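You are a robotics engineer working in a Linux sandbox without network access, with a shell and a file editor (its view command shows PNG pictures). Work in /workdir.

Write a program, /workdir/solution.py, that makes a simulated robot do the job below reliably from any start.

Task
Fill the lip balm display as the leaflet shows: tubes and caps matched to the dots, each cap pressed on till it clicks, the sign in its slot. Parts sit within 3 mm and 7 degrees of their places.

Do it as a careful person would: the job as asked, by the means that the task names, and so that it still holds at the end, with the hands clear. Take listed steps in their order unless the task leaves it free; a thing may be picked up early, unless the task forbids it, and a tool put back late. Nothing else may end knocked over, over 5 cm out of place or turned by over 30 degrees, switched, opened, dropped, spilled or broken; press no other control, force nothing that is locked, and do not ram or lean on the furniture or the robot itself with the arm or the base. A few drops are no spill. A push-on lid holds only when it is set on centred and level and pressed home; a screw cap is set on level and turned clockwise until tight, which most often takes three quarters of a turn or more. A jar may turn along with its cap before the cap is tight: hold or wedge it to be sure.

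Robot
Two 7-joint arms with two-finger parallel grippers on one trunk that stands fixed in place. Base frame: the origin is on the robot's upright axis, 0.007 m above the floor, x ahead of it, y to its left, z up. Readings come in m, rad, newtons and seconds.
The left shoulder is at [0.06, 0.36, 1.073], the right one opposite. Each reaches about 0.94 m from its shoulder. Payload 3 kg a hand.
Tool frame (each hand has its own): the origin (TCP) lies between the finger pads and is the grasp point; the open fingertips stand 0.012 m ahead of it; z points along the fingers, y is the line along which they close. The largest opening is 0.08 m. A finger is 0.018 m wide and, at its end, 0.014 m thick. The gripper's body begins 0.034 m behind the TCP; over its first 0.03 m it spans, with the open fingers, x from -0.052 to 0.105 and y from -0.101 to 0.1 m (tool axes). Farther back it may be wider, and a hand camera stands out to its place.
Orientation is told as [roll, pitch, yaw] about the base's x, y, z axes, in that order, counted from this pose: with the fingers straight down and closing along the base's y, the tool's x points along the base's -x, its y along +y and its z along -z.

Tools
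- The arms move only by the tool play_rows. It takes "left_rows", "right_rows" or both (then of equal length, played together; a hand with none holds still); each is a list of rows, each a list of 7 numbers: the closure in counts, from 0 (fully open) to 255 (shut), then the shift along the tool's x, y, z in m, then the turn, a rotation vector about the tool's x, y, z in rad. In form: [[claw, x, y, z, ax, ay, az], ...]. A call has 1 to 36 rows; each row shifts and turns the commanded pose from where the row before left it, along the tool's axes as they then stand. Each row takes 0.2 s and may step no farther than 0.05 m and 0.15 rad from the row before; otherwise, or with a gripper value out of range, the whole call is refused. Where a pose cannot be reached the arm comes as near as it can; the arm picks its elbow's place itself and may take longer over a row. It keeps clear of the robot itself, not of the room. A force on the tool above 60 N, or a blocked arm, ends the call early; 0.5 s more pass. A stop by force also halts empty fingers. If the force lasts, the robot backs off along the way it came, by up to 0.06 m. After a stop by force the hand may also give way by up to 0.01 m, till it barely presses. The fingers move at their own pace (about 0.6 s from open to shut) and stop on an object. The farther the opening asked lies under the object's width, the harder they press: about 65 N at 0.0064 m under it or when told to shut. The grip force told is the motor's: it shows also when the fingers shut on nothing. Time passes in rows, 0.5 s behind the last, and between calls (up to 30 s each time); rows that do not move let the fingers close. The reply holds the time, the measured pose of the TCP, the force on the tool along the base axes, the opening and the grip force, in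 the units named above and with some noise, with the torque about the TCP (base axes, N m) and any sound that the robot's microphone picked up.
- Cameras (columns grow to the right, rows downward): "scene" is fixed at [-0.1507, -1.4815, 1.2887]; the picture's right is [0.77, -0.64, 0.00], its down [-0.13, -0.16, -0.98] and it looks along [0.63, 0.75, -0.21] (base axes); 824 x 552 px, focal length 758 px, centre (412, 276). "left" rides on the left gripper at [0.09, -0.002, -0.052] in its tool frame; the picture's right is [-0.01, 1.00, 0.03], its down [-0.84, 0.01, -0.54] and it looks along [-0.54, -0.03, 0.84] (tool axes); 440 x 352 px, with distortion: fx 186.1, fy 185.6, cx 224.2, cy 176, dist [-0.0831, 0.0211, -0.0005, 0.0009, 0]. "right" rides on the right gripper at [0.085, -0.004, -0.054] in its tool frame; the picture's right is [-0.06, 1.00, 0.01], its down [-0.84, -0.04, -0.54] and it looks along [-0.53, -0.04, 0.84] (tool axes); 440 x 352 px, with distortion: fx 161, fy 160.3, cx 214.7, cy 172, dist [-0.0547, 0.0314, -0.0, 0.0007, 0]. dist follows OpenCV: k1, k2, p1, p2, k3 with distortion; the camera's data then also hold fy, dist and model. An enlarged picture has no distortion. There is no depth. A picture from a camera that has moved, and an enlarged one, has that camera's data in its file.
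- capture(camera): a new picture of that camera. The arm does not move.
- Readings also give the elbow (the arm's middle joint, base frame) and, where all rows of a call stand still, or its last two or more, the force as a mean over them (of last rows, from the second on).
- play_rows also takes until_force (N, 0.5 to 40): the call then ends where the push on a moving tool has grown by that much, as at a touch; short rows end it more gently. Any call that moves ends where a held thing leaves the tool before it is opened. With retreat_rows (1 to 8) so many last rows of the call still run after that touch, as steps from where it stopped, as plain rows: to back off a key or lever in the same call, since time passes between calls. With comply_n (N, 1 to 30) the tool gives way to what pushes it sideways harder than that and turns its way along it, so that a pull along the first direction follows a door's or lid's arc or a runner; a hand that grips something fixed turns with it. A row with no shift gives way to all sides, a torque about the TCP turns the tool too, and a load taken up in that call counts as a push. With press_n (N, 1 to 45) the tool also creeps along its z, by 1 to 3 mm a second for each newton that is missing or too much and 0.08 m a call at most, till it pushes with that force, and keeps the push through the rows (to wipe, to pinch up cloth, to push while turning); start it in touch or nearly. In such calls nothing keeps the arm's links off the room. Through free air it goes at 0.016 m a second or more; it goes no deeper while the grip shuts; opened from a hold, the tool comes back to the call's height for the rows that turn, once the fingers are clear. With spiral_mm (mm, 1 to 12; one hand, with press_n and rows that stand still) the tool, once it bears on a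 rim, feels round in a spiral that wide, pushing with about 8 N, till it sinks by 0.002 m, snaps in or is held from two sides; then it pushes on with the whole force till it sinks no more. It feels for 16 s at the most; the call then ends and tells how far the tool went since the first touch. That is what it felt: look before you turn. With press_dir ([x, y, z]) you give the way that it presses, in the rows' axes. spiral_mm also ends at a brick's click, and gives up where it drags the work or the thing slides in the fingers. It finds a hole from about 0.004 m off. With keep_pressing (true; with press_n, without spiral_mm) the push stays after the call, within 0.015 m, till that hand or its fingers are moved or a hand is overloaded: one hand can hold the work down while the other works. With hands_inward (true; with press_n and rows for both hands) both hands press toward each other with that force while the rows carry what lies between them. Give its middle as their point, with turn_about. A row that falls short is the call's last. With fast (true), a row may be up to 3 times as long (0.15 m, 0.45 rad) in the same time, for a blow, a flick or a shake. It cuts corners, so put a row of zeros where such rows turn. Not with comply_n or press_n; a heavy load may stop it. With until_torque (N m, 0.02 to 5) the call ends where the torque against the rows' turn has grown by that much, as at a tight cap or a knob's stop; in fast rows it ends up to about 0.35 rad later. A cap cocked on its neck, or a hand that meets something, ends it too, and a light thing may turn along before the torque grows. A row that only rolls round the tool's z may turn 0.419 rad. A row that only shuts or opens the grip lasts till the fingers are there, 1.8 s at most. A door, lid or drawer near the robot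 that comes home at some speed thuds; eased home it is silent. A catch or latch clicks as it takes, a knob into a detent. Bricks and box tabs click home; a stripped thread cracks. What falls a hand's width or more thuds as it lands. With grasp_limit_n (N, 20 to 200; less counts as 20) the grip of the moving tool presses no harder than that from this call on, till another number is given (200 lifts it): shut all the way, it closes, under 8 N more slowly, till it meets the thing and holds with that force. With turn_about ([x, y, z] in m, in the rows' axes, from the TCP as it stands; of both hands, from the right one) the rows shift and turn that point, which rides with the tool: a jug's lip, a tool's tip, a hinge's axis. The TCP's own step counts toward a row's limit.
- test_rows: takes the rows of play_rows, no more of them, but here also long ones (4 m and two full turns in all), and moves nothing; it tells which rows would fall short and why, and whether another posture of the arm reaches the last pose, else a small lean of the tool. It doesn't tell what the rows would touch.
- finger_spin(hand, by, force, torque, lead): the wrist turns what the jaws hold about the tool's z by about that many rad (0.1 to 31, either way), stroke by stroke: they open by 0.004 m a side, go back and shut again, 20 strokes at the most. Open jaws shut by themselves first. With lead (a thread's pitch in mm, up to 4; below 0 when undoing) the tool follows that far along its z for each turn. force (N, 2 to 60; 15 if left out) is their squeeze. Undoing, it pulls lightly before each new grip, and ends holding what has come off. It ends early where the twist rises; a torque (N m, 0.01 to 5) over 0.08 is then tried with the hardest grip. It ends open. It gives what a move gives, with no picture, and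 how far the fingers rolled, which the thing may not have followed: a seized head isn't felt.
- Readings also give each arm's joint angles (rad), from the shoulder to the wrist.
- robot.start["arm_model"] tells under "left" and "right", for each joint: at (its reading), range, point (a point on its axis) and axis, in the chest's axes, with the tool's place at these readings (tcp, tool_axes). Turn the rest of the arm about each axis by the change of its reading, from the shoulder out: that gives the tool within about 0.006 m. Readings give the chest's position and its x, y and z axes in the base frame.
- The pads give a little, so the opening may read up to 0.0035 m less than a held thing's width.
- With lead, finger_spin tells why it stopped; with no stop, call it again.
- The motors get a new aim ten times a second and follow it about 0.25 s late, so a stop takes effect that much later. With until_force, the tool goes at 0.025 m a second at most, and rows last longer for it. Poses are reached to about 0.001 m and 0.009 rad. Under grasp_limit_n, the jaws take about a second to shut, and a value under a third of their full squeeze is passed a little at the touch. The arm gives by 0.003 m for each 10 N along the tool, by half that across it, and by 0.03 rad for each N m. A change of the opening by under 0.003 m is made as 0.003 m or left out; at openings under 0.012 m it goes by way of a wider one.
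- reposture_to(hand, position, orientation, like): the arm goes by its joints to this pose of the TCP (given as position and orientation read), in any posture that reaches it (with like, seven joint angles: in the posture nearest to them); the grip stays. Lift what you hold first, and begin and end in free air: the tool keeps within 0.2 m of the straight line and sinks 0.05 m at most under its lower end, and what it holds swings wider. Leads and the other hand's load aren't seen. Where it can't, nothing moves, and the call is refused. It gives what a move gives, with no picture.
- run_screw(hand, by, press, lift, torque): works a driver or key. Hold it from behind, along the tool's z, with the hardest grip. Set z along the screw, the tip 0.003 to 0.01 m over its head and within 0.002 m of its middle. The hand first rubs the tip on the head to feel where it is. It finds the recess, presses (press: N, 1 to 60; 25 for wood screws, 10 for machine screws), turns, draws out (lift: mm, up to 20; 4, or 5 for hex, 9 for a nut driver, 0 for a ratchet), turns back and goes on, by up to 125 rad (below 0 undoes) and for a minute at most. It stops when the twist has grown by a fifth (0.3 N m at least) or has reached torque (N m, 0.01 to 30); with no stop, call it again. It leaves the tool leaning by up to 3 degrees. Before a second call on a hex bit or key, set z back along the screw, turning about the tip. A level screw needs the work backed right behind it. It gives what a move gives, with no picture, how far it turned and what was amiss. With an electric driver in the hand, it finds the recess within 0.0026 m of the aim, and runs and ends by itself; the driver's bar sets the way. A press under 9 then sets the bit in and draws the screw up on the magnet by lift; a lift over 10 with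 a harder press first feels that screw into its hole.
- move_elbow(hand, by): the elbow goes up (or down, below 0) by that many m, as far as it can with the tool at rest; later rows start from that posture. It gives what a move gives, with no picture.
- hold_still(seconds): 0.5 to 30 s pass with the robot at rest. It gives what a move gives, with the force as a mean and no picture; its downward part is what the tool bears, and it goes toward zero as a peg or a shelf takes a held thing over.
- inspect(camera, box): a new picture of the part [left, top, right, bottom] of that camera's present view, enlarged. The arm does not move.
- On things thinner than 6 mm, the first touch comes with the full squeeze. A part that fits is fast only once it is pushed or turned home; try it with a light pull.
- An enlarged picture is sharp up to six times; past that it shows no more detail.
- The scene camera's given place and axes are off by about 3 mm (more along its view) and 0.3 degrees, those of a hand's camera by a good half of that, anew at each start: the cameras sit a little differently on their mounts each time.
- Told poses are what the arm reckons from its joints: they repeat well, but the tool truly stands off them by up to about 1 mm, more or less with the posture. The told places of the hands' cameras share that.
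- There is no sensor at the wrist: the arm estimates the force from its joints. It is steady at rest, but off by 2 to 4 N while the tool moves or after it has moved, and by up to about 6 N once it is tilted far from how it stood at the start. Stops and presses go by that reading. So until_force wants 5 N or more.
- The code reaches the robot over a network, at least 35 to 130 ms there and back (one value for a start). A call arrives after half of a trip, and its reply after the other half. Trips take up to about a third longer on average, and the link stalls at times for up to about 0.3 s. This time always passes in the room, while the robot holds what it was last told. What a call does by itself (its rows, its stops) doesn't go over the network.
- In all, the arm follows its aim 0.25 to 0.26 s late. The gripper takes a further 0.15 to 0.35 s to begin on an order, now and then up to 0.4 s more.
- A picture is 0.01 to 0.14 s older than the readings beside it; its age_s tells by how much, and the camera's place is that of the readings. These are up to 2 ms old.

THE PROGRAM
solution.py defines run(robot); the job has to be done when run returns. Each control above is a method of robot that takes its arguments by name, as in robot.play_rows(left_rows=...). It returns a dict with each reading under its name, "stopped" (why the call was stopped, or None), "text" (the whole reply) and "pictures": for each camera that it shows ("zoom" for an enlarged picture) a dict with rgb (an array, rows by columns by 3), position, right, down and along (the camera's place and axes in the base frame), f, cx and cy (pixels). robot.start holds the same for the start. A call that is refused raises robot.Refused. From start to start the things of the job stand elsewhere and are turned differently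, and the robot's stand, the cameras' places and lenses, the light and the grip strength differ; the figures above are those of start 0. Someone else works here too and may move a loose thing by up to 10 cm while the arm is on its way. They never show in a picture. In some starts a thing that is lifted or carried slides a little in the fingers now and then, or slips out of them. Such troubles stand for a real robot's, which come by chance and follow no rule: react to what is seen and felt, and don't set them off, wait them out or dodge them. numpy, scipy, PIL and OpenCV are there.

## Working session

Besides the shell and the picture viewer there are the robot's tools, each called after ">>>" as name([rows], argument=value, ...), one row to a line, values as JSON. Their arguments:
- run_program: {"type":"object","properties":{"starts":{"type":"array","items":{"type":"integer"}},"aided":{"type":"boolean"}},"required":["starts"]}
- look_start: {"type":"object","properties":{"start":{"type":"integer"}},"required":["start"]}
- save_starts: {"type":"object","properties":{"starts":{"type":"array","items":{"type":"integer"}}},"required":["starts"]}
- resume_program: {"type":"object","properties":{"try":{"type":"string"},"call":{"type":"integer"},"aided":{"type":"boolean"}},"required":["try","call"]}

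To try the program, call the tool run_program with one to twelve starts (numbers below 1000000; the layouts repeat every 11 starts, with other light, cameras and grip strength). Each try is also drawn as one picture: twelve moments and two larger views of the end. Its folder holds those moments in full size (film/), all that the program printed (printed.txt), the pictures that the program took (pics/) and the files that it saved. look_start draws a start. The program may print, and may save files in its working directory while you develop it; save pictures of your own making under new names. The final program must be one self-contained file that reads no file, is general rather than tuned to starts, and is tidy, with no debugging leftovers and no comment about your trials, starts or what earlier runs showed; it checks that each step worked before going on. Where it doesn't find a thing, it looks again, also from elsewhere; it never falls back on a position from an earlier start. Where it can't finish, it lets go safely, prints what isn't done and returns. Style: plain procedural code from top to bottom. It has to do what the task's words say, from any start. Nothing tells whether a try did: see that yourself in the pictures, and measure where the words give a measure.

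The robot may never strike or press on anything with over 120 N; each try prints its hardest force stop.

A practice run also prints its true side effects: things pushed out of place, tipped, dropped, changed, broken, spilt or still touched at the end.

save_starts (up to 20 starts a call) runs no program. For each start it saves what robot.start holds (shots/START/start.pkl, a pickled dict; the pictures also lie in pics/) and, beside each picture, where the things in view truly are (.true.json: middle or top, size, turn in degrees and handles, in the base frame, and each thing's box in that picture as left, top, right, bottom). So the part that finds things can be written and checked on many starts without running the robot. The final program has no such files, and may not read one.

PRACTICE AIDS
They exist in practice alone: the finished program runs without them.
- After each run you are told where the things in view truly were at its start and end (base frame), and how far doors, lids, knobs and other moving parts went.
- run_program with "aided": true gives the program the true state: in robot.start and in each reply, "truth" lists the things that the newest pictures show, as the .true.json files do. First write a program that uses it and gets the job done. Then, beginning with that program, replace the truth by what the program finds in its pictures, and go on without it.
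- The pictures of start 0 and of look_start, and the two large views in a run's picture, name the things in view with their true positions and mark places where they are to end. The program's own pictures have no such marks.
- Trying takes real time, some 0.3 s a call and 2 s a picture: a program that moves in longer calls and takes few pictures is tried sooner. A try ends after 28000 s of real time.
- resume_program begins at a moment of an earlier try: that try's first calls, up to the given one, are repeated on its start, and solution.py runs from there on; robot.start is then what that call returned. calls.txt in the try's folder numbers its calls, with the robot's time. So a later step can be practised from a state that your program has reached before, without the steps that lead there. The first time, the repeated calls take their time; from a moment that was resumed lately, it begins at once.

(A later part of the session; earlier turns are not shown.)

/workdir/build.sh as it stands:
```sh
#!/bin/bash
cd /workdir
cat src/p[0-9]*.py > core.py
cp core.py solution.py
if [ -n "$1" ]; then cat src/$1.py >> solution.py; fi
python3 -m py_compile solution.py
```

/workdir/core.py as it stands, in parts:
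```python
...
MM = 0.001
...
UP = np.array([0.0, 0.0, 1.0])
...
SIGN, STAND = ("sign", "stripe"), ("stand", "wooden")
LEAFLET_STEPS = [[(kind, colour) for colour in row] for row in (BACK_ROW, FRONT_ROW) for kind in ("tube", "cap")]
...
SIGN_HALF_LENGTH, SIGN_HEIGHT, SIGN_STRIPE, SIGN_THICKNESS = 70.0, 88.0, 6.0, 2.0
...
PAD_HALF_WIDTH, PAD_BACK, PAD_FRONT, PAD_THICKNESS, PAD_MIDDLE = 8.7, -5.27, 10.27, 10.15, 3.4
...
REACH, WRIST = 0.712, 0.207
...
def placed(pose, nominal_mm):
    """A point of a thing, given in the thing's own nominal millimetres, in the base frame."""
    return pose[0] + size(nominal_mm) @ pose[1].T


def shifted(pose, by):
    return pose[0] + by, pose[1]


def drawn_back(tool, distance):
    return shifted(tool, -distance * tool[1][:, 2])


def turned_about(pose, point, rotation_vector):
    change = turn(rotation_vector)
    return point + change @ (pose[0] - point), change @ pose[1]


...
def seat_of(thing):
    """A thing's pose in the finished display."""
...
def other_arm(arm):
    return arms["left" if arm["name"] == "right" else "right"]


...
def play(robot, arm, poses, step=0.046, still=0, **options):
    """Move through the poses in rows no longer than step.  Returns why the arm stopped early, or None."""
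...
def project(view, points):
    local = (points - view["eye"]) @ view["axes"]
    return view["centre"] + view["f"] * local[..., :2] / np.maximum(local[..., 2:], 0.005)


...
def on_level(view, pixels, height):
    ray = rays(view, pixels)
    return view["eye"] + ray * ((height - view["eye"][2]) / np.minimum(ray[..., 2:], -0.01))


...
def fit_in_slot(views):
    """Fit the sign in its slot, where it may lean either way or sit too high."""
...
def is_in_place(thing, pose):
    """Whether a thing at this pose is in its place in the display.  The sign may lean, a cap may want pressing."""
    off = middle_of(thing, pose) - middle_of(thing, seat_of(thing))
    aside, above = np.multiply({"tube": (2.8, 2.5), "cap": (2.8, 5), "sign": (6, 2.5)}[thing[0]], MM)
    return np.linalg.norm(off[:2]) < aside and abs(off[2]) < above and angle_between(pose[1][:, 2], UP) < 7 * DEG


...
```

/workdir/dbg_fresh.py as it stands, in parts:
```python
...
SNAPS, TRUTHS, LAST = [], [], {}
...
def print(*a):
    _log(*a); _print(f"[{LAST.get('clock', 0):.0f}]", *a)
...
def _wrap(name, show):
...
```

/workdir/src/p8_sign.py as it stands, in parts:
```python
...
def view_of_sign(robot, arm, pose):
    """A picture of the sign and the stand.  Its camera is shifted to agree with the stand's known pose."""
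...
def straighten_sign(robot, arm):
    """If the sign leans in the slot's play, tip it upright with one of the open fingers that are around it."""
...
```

View /workdir/v/drop116.png

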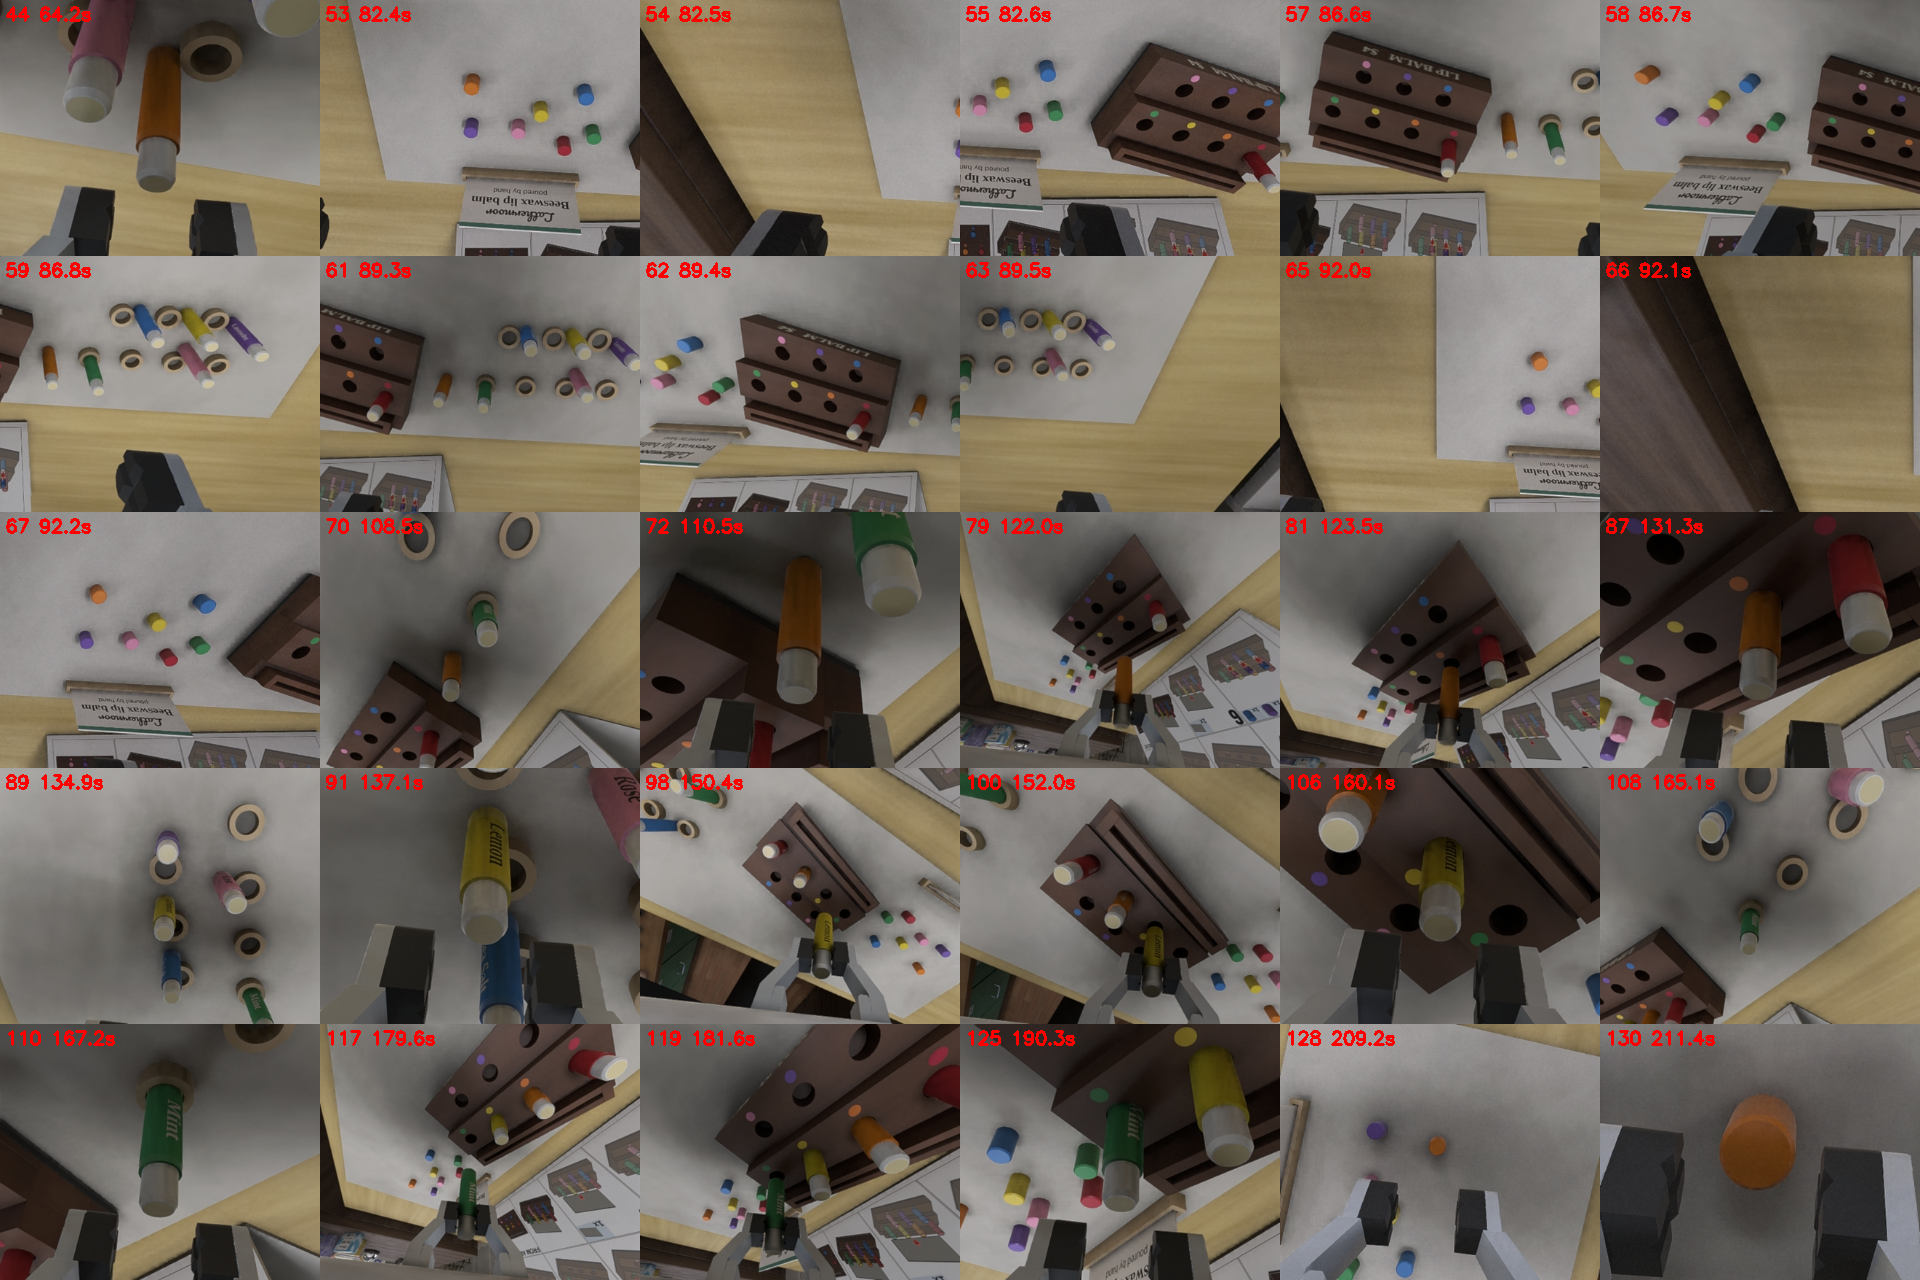

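```bash
cd /workdir && sed -n 1205,1217p solution.py; sed -n 1919,1942p solution.py; sed -n 2055,2100p solution.py; grep -n -A22 "^def fit_in_slot" solution.py; grep -n -A12 "^def seat_of" solution.py; tail -32 runs/066_start123/calls.txt; cat snap.py; cat runs/066_start123/pics/$(ls runs/066_start123/pics | grep zoom.json | sort -n | tail -1)
```

```text
        for arm in sorted(arms.values(), key=lambda each: -each["side"] * aside):
            travel(robot, arm, (np.multiply(LOOKOUTS[0][0], (1, arm["side"], 1)) + (0, aside, 0), tool_axes(0)))
            pair.append(look_at(robot, arm, [(STAND, pose)], 0.03))
    return pair


def is_in_place(thing, pose):
    """Whether a thing at this pose is in its place in the display.  The sign may lean, a cap may want pressing."""
    off = middle_of(thing, pose) - middle_of(thing, seat_of(thing))
    aside, above = np.multiply({"tube": (2.8, 2.5), "cap": (2.8, 5), "sign": (6, 2.5)}[thing[0]], MM)
    return np.linalg.norm(off[:2]) < aside and abs(off[2]) < above and angle_between(pose[1][:, 2], UP) < 7 * DEG


def watch(robot, watcher, point):
    """Put the free hand's camera in front of the sign that has its lower edge at this point."""
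    place = point + (-0.255, watcher["side"] * 0.11, 0.135)
    watcher["claw"] = 0
    travel(robot, watcher, (place, tool_axes(np.arctan2(*(point - place)[1::-1]), 0.25)))


def view_of_sign(robot, arm, pose):
    """A picture of the sign and the stand.  Its camera is shifted to agree with the stand's known pose."""
    view, fits = look_at(robot, arm, [(STAND, world["stand"]), (SIGN, pose)], 0.008), []
    for down, right in product((0, -4, 4, -8, 8), repeat=2):
        guess = shifted(world["stand"], view["axes"] @ (right * MM, down * MM, 0))
        fits.append(fit_pose([view], STAND, guess, 0.003, (0, 0, 0.01), 0.004))
        if fits[-1][1] > 0.75:
            break
    seen, share = max(fits, key=lambda each: each[1])
    if share < 0.5:
        raise RuntimeError("the stand is not seen")
    view["eye"] = view["eye"] + seat_of(SIGN)[0] - placed(seen, (SLOT_X, 0, SLOT_TOP - SLOT_DEPTH))
    return view


def measure_sign_in_hand(arm, view):
    """Find from the front how the sign sits between the pads, which may have let it slide or turn."""
        depths = corner_depths(robot, arm)
        if depths.min() > 0.5 * depth and depths.max() > depth - 4 * MM:
            return True
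    move(robot, arm, [shifted(arm["aim"], (max(depths.max(), 0) + 0.008) * start[1][:, 2])], 0.01)
    return False


def straighten_sign(robot, arm):
    """If the sign leans in the slot's play, tip it upright with one of the open fingers that are around it."""
    seat, tool = seat_of(SIGN), shifted(arm["at"], 0.004 * UP)
    view, backward, top = view_of_sign(robot, other_arm(arm), seat), seat[1][:, 0], (0, 0, SIGN_HEIGHT)
    pose, share = fit_in_slot([view])
    if share < 0.45 or not is_in_place(SIGN, pose):
        return
    overhang = (on_level(view, project(view, placed(pose, top)), placed(seat, top)[2]) - seat[0]) @ backward
    if abs(overhang) > 3 * MM:
        # The hand swings about its wrist, which takes no more reach.
        wrist, tips = drawn_back(tool, WRIST)[0], drawn_back(tool, -PAD_FRONT * MM)[0]
        swing = np.cross(tool[1][:, 2], backward) / np.linalg.norm(tips - wrist)
        centred = turned_about(tool, wrist, (seat[0] - tips) @ backward * swing)
        pushing = turned_about(centred, wrist, -np.sign(overhang) * (arm["width"] / 2 - MM) * swing)
        play(robot, arm, [tool, pushing, pushing, pushing, centred], 0.002, still=1)


def insert_sign(robot, arm):
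    """Stand the held sign in its slot and let go."""
    lean = carry_sign(robot, arm)
    if not any(enter_slot(robot, arm, lean, aside * MM) for aside in (0, 0, -1.3, 1.3, -2.6, 2.6)):
        raise RuntimeError("the sign would not go into its slot")
    world["loose"][SIGN] = held_pose(arm)
    let_go(robot, arm, SIGN_OPENING)
    straighten_sign(robot, arm)
    move(robot, arm, [shifted(arm["aim"], 0.035 * slot_entry(lean, 0)[1][:, 2])], 0.01)


def confirm_sign(robot, watcher):
    """Look whether the sign stands right in its slot.  If not it stays a loose thing, to be taken again."""
    pose, share = fit_in_slot([view_of_sign(robot, watcher, world["loose"][SIGN])])
    if share < 0.45:
        raise RuntimeError("the sign is not seen in its slot")
    world["loose"][SIGN] = pose
    if is_in_place(SIGN, pose):
        del world["loose"][SIGN]
        world["done"].add(SIGN)


1067:def fit_in_slot(views):
1068-    """Fit the sign in its slot, where it may lean either way or sit too high."""
1069-    seat, pivot = seat_of(SIGN), (0, 0, SLOT_DEPTH / 2)
1070-    views, fits = [view for view in views if shows_face(view, seat)], [(None, 0.0)]
1071-    for lean, lift in product((0, -4, 4), (0, 0.009)):
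1072-        start = shifted(turned_about(seat, placed(seat, pivot), lean * DEG * seat[1][:, 1]), lift * UP)
1073-        if presence(views, SIGN, start) != 0:
1074-            fits.append(fit_pose(views, SIGN, start, (0, 0.002, 0.008), (0.05, 0.05, 0.005), 0.008, pivot))
1075-    return max(fits, key=lambda each: each[1])
1076-
1077-
1078-def sign_guesses(views, slants):
1079-    """Poses that put the sign's stripe on a long green patch, with the sign at these slants and an edge on the mat."""
1080-    guesses, half, level = [], size(SIGN_HALF_LENGTH), size(SIGN_HEIGHT - SIGN_STRIPE / 2)
1081-    for view in views:
1082-        for blob, slant in product(blobs(view, "stripe", 15), np.multiply(slants, DEG)):
1083-            points = on_level(view, blob, world["mat"] + max(level * np.cos(slant), -4 * MM))
1084-            middle = points.mean(axis=0)
1085-            along = np.linalg.svd(points - middle, full_matrices=False)[2][0]
1086-            along *= np.sign(along[1])
1087-            spread, axes = (points - middle) @ along, yawed(np.arctan2(-along[0], along[1])) @ turn([0, slant, 0])
1088-            if 0.9 < np.ptp(spread) / half < 2.4:
1089-                guesses += [(middle + offset * along - level * axes[:, 2], axes)
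192:def seat_of(thing):
193-    """A thing's pose in the finished display."""
194-    if thing == SIGN:
195-        point = (SLOT_X, 0, SLOT_TOP - SLOT_DEPTH)
196-    else:
197-        point = np.add(HOLES[thing[1]], (0, 0, TUBE_BODY * (thing[0] == "cap") - HOLE_DEPTH))
198-    return placed(world["stand"], point), world["stand"][1]
199-
200-
201-def held_pose(arm):
202-    return from_frame(arm["at"], arm["in_hand"])
203-
204-
391 565.9 s play_rows
392 567.1 s play_rows
393 568.2 s play_rows
394 569.4 s play_rows
395 571.5 s play_rows
396 576.4 s play_rows
397 577.5 s play_rows
398 577.6 s inspect
399 579.4 s play_rows
400 580.5 s play_rows
401 584.3 s play_rows
402 585.5 s play_rows
403 585.5 s inspect
404 587.1 s play_rows
405 587.2 s inspect
406 587.2 s inspect
407 588.5 s play_rows
408 589.6 s play_rows
409 590.8 s play_rows
410 590.8 s inspect
411 592.1 s play_rows
412 594.1 s play_rows
413 594.2 s inspect
414 595.8 s play_rows
415 595.8 s inspect
416 599.9 s play_rows
417 601.6 s play_rows
418 601.7 s inspect
419 605.2 s play_rows
420 606.3 s play_rows
421 610.7 s play_rows
422 611.9 s play_rows
"""load(run, i): restore world/arms at picture i of a debug run and return its view."""
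import pickle,glob,json,copy,numpy as np,cv2,core as C
from off import draw,grid
np.set_printoptions(precision=2,suppress=True,linewidth=190)
_c={}
def run(r):
    d=(glob.glob(f'runs/{r}') or glob.glob(f'runs/{r}*'))[0]
    if d not in _c: _c[d]=pickle.load(open(d+'/snaps.pkl','rb')),sorted(glob.glob(d+'/pics/*_zoom.png'),key=lambda f:int(f.split('/')[-1].split('_')[0]))
    return _c[d]
def load(r,i):
    S,F=run(r); w,a,name,caller,clock=copy.deepcopy(S[i])
    C.world.clear();C.world.update(w);C.arms.clear();C.arms.update(a)
    p=json.load(open(F[i][:-4]+'.json')); p['rgb']=cv2.imread(F[i])[:,:,::-1].copy()
    return C.make_view(C.arms[name],p)
def callers(r): return [(i,s[2],s[3]) for i,s in enumerate(run(r)[0])]
{"position": [0.4833, 0.0881, 0.9549], "right": [0.4279, 0.9029, 0.0412], "down": [0.6406, -0.3351, 0.6909], "along": [0.6376, -0.2692, -0.7219], "f": 509.1, "cx": 255.1, "cy": -34.5, "age_s": 0.043}
```

```bash
cd /workdir && cat > solution.py <<'E'
def run(robot):
    s = robot.start
    print(s["right_position"], s["right_orientation"], s["right_width"], s["right_ft_force"])
    for camera in ("left", "right", "scene"):
        T = robot.capture(camera=camera)["truth"]
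        T = T["things"] if isinstance(T, dict) else T
        print(camera, [t for t in T if "sign" in t["name"] or "stand" in t["name"]])
E
```

```text
(no output)
```

>>> resume_program(try="066_start123", call=414, aided=true)

```text
start 123: the program ran to its end; ended at 596 s after 3 calls; force stops 0; side effects: none; picture: runs/074_start123/film.png
truly, at the start (base frame, m): lip balm display stand middle [0.781, -0.066, 0.779], turned -86.0 degrees; open lip balm tube middle [0.83, 0.206, 0.781], turned 36.0 degrees; open lip balm tube middle [0.777, 0.201, 0.781], turned 22.0 degrees; open lip balm tube middle [0.752, 0.128, 0.781], turned -92.0 degrees; open lip balm tube middle [0.762, 0.245, 0.781], turned 90.0 degrees; open lip balm tube middle [0.836, 0.166, 0.781], turned -56.0 degrees; open lip balm tube middle [0.872, 0.232, 0.781], turned 47.0 degrees; open lip balm tube middle [0.841, 0.094, 0.781], turned 68.0 degrees; header sign middle [0.871, -0.317, 0.793], turned 85.0 degrees; lip balm cap middle [0.804, -0.244, 0.759], turned -143.0 degrees; lip balm cap middle [0.784, -0.379, 0.759], turned 60.0 degrees; lip balm cap middle [0.734, -0.291, 0.759], turned 77.0 degrees; lip balm cap middle [0.789, -0.289, 0.759], turned 2.0 degrees; lip balm cap middle [0.762, -0.337, 0.759], turned 62.0 degrees; lip balm cap middle [0.76, -0.252, 0.759], turned 116.0 degrees; lip balm cap middle [0.813, -0.33, 0.759], turned -159.0 degrees
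truly, at the end (base frame, m): lip balm display stand middle [0.781, -0.066, 0.779], turned -86.0 degrees; open lip balm tube middle [0.787, 0.001, 0.808], turned -44.0 degrees; open lip balm tube middle [0.79, -0.043, 0.808], turned 31.0 degrees; open lip balm tube middle [0.793, -0.086, 0.808], turned -92.0 degrees; open lip balm tube middle [0.796, -0.131, 0.808], turned 30.0 degrees; open lip balm tube middle [0.745, -0.024, 0.793], turned -26.0 degrees; open lip balm tube middle [0.748, -0.067, 0.793], turned 47.0 degrees; open lip balm tube middle [0.751, -0.111, 0.793], turned 149.0 degrees; header sign middle [0.826, -0.064, 0.834], turned 94.0 degrees; lip balm cap middle [0.787, 0.001, 0.836], turned -103.0 degrees; lip balm cap middle [0.79, -0.043, 0.836], turned 112.0 degrees; lip balm cap middle [0.793, -0.086, 0.836], turned 94.0 degrees; lip balm cap middle [0.796, -0.131, 0.836], turned 73.0 degrees; lip balm cap middle [0.745, -0.024, 0.821], turned 32.0 degrees; lip balm cap middle [0.748, -0.067, 0.821], turned 109.0 degrees; lip balm cap middle [0.751, -0.111, 0.821], turned -139.0 degrees
[0.8298, -0.1125, 0.8641] [-0.05, -0.178, 1.642] 0.0225 [0.1, -0.7, 0.0]
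left [{'name': 'lip balm display stand', 'centre': [0.781, -0.066, 0.779], 'size': [0.179, 0.119, 0.059], 'yaw': -86.0, 'tilt': 0, 'foot_top_z': [0.749, 0.808]}, {'name': 'header sign', 'centre': [0.826, -0.064, 0.834], 'size': [0.139, 0.002, 0.087], 'yaw': 94.0, 'tilt': 4, 'foot_top_z': [0.79, 0.877]}]
right [{'name': 'lip balm display stand', 'centre': [0.781, -0.066, 0.779], 'size': [0.179, 0.119, 0.059], 'yaw': -86.0, 'tilt': 0, 'foot_top_z': [0.749, 0.808]}, {'name': 'header sign', 'centre': [0.826, -0.064, 0.834], 'size': [0.139, 0.002, 0.087], 'yaw': 94.0, 'tilt': 4, 'foot_top_z': [0.79, 0.877]}]
scene [{'name': 'lip balm display stand', 'centre': [0.781, -0.066, 0.779], 'size': [0.179, 0.119, 0.059], 'yaw': -86.0, 'tilt': 0, 'foot_top_z': [0.749, 0.808]}, {'name': 'header sign', 'centre': [0.826, -0.064, 0.834], 'size': [0.139, 0.002, 0.087], 'yaw': 94.0, 'tilt': 4, 'foot_top_z': [0.79, 0.877]}]
```

>>> resume_program(try="066_start123", call=417, aided=true)

```text
start 123: the program ran to its end; ended at 602 s after 3 calls; force stops 0; side effects: none; picture: runs/075_start123/film.png
truly, at the start (base frame, m): lip balm display stand middle [0.781, -0.066, 0.779], turned -86.0 degrees; open lip balm tube middle [0.83, 0.206, 0.781], turned 36.0 degrees; open lip balm tube middle [0.777, 0.201, 0.781], turned 22.0 degrees; open lip balm tube middle [0.752, 0.128, 0.781], turned -92.0 degrees; open lip balm tube middle [0.762, 0.245, 0.781], turned 90.0 degrees; open lip balm tube middle [0.836, 0.166, 0.781], turned -56.0 degrees; open lip balm tube middle [0.872, 0.232, 0.781], turned 47.0 degrees; open lip balm tube middle [0.841, 0.094, 0.781], turned 68.0 degrees; header sign middle [0.871, -0.317, 0.793], turned 85.0 degrees; lip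 balm cap middle [0.804, -0.244, 0.759], turned -143.0 degrees; lip balm cap middle [0.784, -0.379, 0.759], turned 60.0 degrees; lip balm cap middle [0.734, -0.291, 0.759], turned 77.0 degrees; lip balm cap middle [0.789, -0.289, 0.759], turned 2.0 degrees; lip balm cap middle [0.762, -0.337, 0.759], turned 62.0 degrees; lip balm cap middle [0.76, -0.252, 0.759], turned 116.0 degrees; lip balm cap middle [0.813, -0.33, 0.759], turned -159.0 degrees
truly, at the end (base frame, m): lip balm display stand middle [0.781, -0.066, 0.779], turned -86.0 degrees; open lip balm tube middle [0.787, 0.001, 0.808], turned -44.0 degrees; open lip balm tube middle [0.79, -0.043, 0.808], turned 31.0 degrees; open lip balm tube middle [0.793, -0.086, 0.808], turned -92.0 degrees; open lip balm tube middle [0.796, -0.131, 0.808], turned 30.0 degrees; open lip balm tube middle [0.745, -0.024, 0.793], turned -26.0 degrees; open lip balm tube middle [0.748, -0.067, 0.793], turned 47.0 degrees; open lip balm tube middle [0.751, -0.111, 0.793], turned 149.0 degrees; header sign middle [0.826, -0.064, 0.834], turned 94.0 degrees; lip balm cap middle [0.787, 0.001, 0.836], turned -103.0 degrees; lip balm cap middle [0.79, -0.043, 0.836], turned 112.0 degrees; lip balm cap middle [0.793, -0.086, 0.836], turned 94.0 degrees; lip balm cap middle [0.796, -0.131, 0.836], turned 73.0 degrees; lip balm cap middle [0.745, -0.024, 0.821], turned 32.0 degrees; lip balm cap middle [0.748, -0.067, 0.821], turned 109.0 degrees; lip balm cap middle [0.751, -0.111, 0.821], turned -139.0 degrees
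[0.83, -0.1125, 0.9028] [-0.057, -0.178, 1.646] 0.0225 [0.7, 0.0, 0.2]
left [{'name': 'lip balm display stand', 'centre': [0.781, -0.066, 0.779], 'size': [0.179, 0.119, 0.059], 'yaw': -86.0, 'tilt': 0, 'foot_top_z': [0.749, 0.808]}, {'name': 'header sign', 'centre': [0.826, -0.064, 0.834], 'size': [0.139, 0.002, 0.087], 'yaw': 94.0, 'tilt': 4, 'foot_top_z': [0.79, 0.877]}]
right [{'name': 'lip balm display stand', 'centre': [0.781, -0.066, 0.779], 'size': [0.179, 0.119, 0.059], 'yaw': -86.0, 'tilt': 0, 'foot_top_z': [0.749, 0.808]}, {'name': 'header sign', 'centre': [0.826, -0.064, 0.834], 'size': [0.139, 0.002, 0.087], 'yaw': 94.0, 'tilt': 4, 'foot_top_z': [0.79, 0.877]}]
scene [{'name': 'lip balm display stand', 'centre': [0.781, -0.066, 0.779], 'size': [0.179, 0.119, 0.059], 'yaw': -86.0, 'tilt': 0, 'foot_top_z': [0.749, 0.808]}, {'name': 'header sign', 'centre': [0.826, -0.064, 0.834], 'size': [0.139, 0.002, 0.087], 'yaw': 94.0, 'tilt': 4, 'foot_top_z': [0.79, 0.877]}]
```

```bash
cd /workdir && ./build.sh && cmp solution.py runs/066_start123/solution.py && echo restored
```

```text
restored
```

```bash
cd /workdir && rm -rf src_bak13 && cp -r src src_bak13 && cat rep.py && python3 - <<'E'
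import re
p='src/p8_sign.py'
s=open(p).read()
a=s.index('def straighten_sign'); b=s.index('def insert_sign')
new='''def straighten_sign(robot, arm):
    """While the sign leans in the slot's play, tip it upright with one of the open fingers that are around it."""
    seat, tool = seat_of(SIGN), shifted(arm["at"], 0.004 * UP)
    backward, top = seat[1][:, 0], (0, 0, SIGN_HEIGHT)
    # The hand swings about its wrist, which takes no more reach.
    wrist, tips = drawn_back(tool, WRIST)[0], drawn_back(tool, -PAD_FRONT * MM)[0]
    swing = np.cross(tool[1][:, 2], backward) / np.linalg.norm(tips - wrist)
    upright = (seat[0] - tips) @ backward
    for further in (0.5, 1.5, 1.5, 0.8):
        view = view_of_sign(robot, other_arm(arm), seat)
        pose, share = fit_in_slot([view])
        if share < 0.45 or not is_in_place(SIGN, pose):
            return
        overhang = (on_level(view, project(view, placed(pose, top)), placed(seat, top)[2]) - seat[0]) @ backward
        if abs(overhang) < 3 * MM:
            return
        upright -= np.sign(overhang) * further * MM
        centred = turned_about(tool, wrist, upright * swing)
        pushing = turned_about(centred, wrist, -np.sign(overhang) * (arm["width"] / 2 - MM) * swing)
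        play(robot, arm, [centred, pushing, pushing, pushing, centred], 0.002, still=1)


'''
open(p,'w').write(s[:a]+new+s[b:])
E
d=$(ls -d runs/061_* | head -1); tail -12 $d/solution.py; ls -d runs/061_*; grep -h "straighten_sign" runs/061_*/moves.txt | wc -l; tail -14 runs/066_start119/calls.txt; sed -n 376,392p runs/066_start123/calls.txt; sed -n 342,360p runs/066_start119/calls.txt
```

```text
import glob
def rep(a,b):
    fs=[g for g in glob.glob('src/p[0-9]*.py') if a in open(g).read()]
    assert len(fs)==1,(a,fs)
    s=open(fs[0]).read(); assert s.count(a)==1,a
    open(fs[0],'w').write(s.replace(a,b))
    i = int(rng.integers(1, max(min(len(rows) - 4, 26), 2)))
    rows = rows[:i + 3]
    for r in rows[i:]: r[0] = 170
    r = dict(self.robot.play_rows(**{key: rows + [[170] + [0] * 6] * 2 + [[255] + [0] * 6] * 3}))
    r['stopped'] = 'the held thing left the tool (test)'; r['text'] += '\nthe held thing left the tool (test)'
    _log('DROP at', np.array(r[key[:-5] + '_position']) * 1e3)
    return r
_Robot.play_rows = _play_rows
_wrap('views_of_stand', lambda r, robot, views: f'{len(r)}')
_wrap('measure_kit', lambda r, views: f"{r} {world['offset'] * 1e3}")

LEAFLET_STEPS[:] = [[SIGN]]
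runs/061_start100
runs/061_start103
runs/061_start111
runs/061_start12
runs/061_start23
runs/061_start34
runs/061_start45
runs/061_start56
runs/061_start67
runs/061_start89
runs/061_start92
runs/061_start99
10
373 564.5 s play_rows
374 565.7 s play_rows
375 566.8 s play_rows
376 566.9 s inspect
377 568.1 s play_rows
378 569.7 s play_rows
379 569.7 s inspect
380 571.4 s play_rows
381 571.4 s inspect
382 573.5 s play_rows
383 573.5 s inspect
384 577.2 s play_rows
385 581.3 s play_rows
386 582.5 s play_rows
376 545.3 s play_rows
377 545.4 s inspect
378 548.1 s play_rows
379 549.6 s play_rows
380 550.7 s play_rows
381 551.9 s play_rows
382 553.0 s play_rows
383 555.0 s play_rows
384 558.5 s play_rows
385 559.6 s play_rows
386 559.8 s inspect
387 561.3 s play_rows
388 561.4 s inspect
389 562.4 s play_rows
390 564.4 s play_rows
391 565.9 s play_rows
392 567.1 s play_rows
342 517.7 s play_rows
343 519.1 s play_rows
344 520.3 s play_rows
345 523.6 s play_rows
346 525.0 s play_rows
347 525.1 s inspect
348 528.3 s play_rows
349 529.6 s play_rows
350 530.8 s play_rows
351 532.0 s play_rows
352 534.0 s play_rows
353 537.2 s play_rows
354 538.4 s play_rows
355 538.4 s inspect
356 540.0 s play_rows
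357 540.1 s inspect
358 541.1 s play_rows
359 543.1 s play_rows
360 545.0 s play_rows
```

```bash
cd /workdir && diff -r src src_bak13; ./build.sh debug && cat >> solution.py <<'E'

LEAFLET_STEPS[:] = [[SIGN]]
def _lean(r, views):
    T = LAST.get('truth') or []
    T = T['things'] if isinstance(T, dict) else T
    if r[0] is None or len(views) != 1: return None
    seat, top = seat_of(SIGN), (0, 0, SIGN_HEIGHT)
    over = (on_level(views[0], project(views[0], placed(r[0], top)), placed(seat, top)[2]) - seat[0]) @ seat[1][:, 0]
    return f"LEAN share={r[1]:.2f} overhang={over * 1e3:.1f} true tilt={[t['tilt'] for t in T if 'sign' in t['name']]} stand={[t['centre'][:2] for t in T if 'stand' in t['name']]}"
_wrap('fit_in_slot', _lean)
E
python3 -m py_compile solution.py && echo ok
```

```text
diff -r src/p8_sign.py src_bak13/p8_sign.py
170c170
<     """While the sign leans in the slot's play, tip it upright with one of the open fingers that are around it."""
---
>     """If the sign leans in the slot's play, tip it upright with one of the open fingers that are around it."""
172,186c172,181
<     backward, top = seat[1][:, 0], (0, 0, SIGN_HEIGHT)
<     # The hand swings about its wrist, which takes no more reach.
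<     wrist, tips = drawn_back(tool, WRIST)[0], drawn_back(tool, -PAD_FRONT * MM)[0]
<     swing = np.cross(tool[1][:, 2], backward) / np.linalg.norm(tips - wrist)
<     upright = (seat[0] - tips) @ backward
<     for further in (0.5, 1.5, 1.5, 0.8):
<         view = view_of_sign(robot, other_arm(arm), seat)
<         pose, share = fit_in_slot([view])
<         if share < 0.45 or not is_in_place(SIGN, pose):
<             return
<         overhang = (on_level(view, project(view, placed(pose, top)), placed(seat, top)[2]) - seat[0]) @ backward
<         if abs(overhang) < 3 * MM:
<             return
<         upright -= np.sign(overhang) * further * MM
<         centred = turned_about(tool, wrist, upright * swing)
---
>     view, backward, top = view_of_sign(robot, other_arm(arm), seat), seat[1][:, 0], (0, 0, SIGN_HEIGHT)
>     pose, share = fit_in_slot([view])
>     if share < 0.45 or not is_in_place(SIGN, pose):
>         return
>     overhang = (on_level(view, project(view, placed(pose, top)), placed(seat, top)[2]) - seat[0]) @ backward
>     if abs(overhang) > 3 * MM:
>         # The hand swings about its wrist, which takes no more reach.
>         wrist, tips = drawn_back(tool, WRIST)[0], drawn_back(tool, -PAD_FRONT * MM)[0]
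>         swing = np.cross(tool[1][:, 2], backward) / np.linalg.norm(tips - wrist)
>         centred = turned_about(tool, wrist, (seat[0] - tips) @ backward * swing)
188c183
<         play(robot, arm, [centred, pushing, pushing, pushing, centred], 0.002, still=1)
---
>         play(robot, arm, [tool, pushing, pushing, pushing, centred], 0.002, still=1)
ok
```

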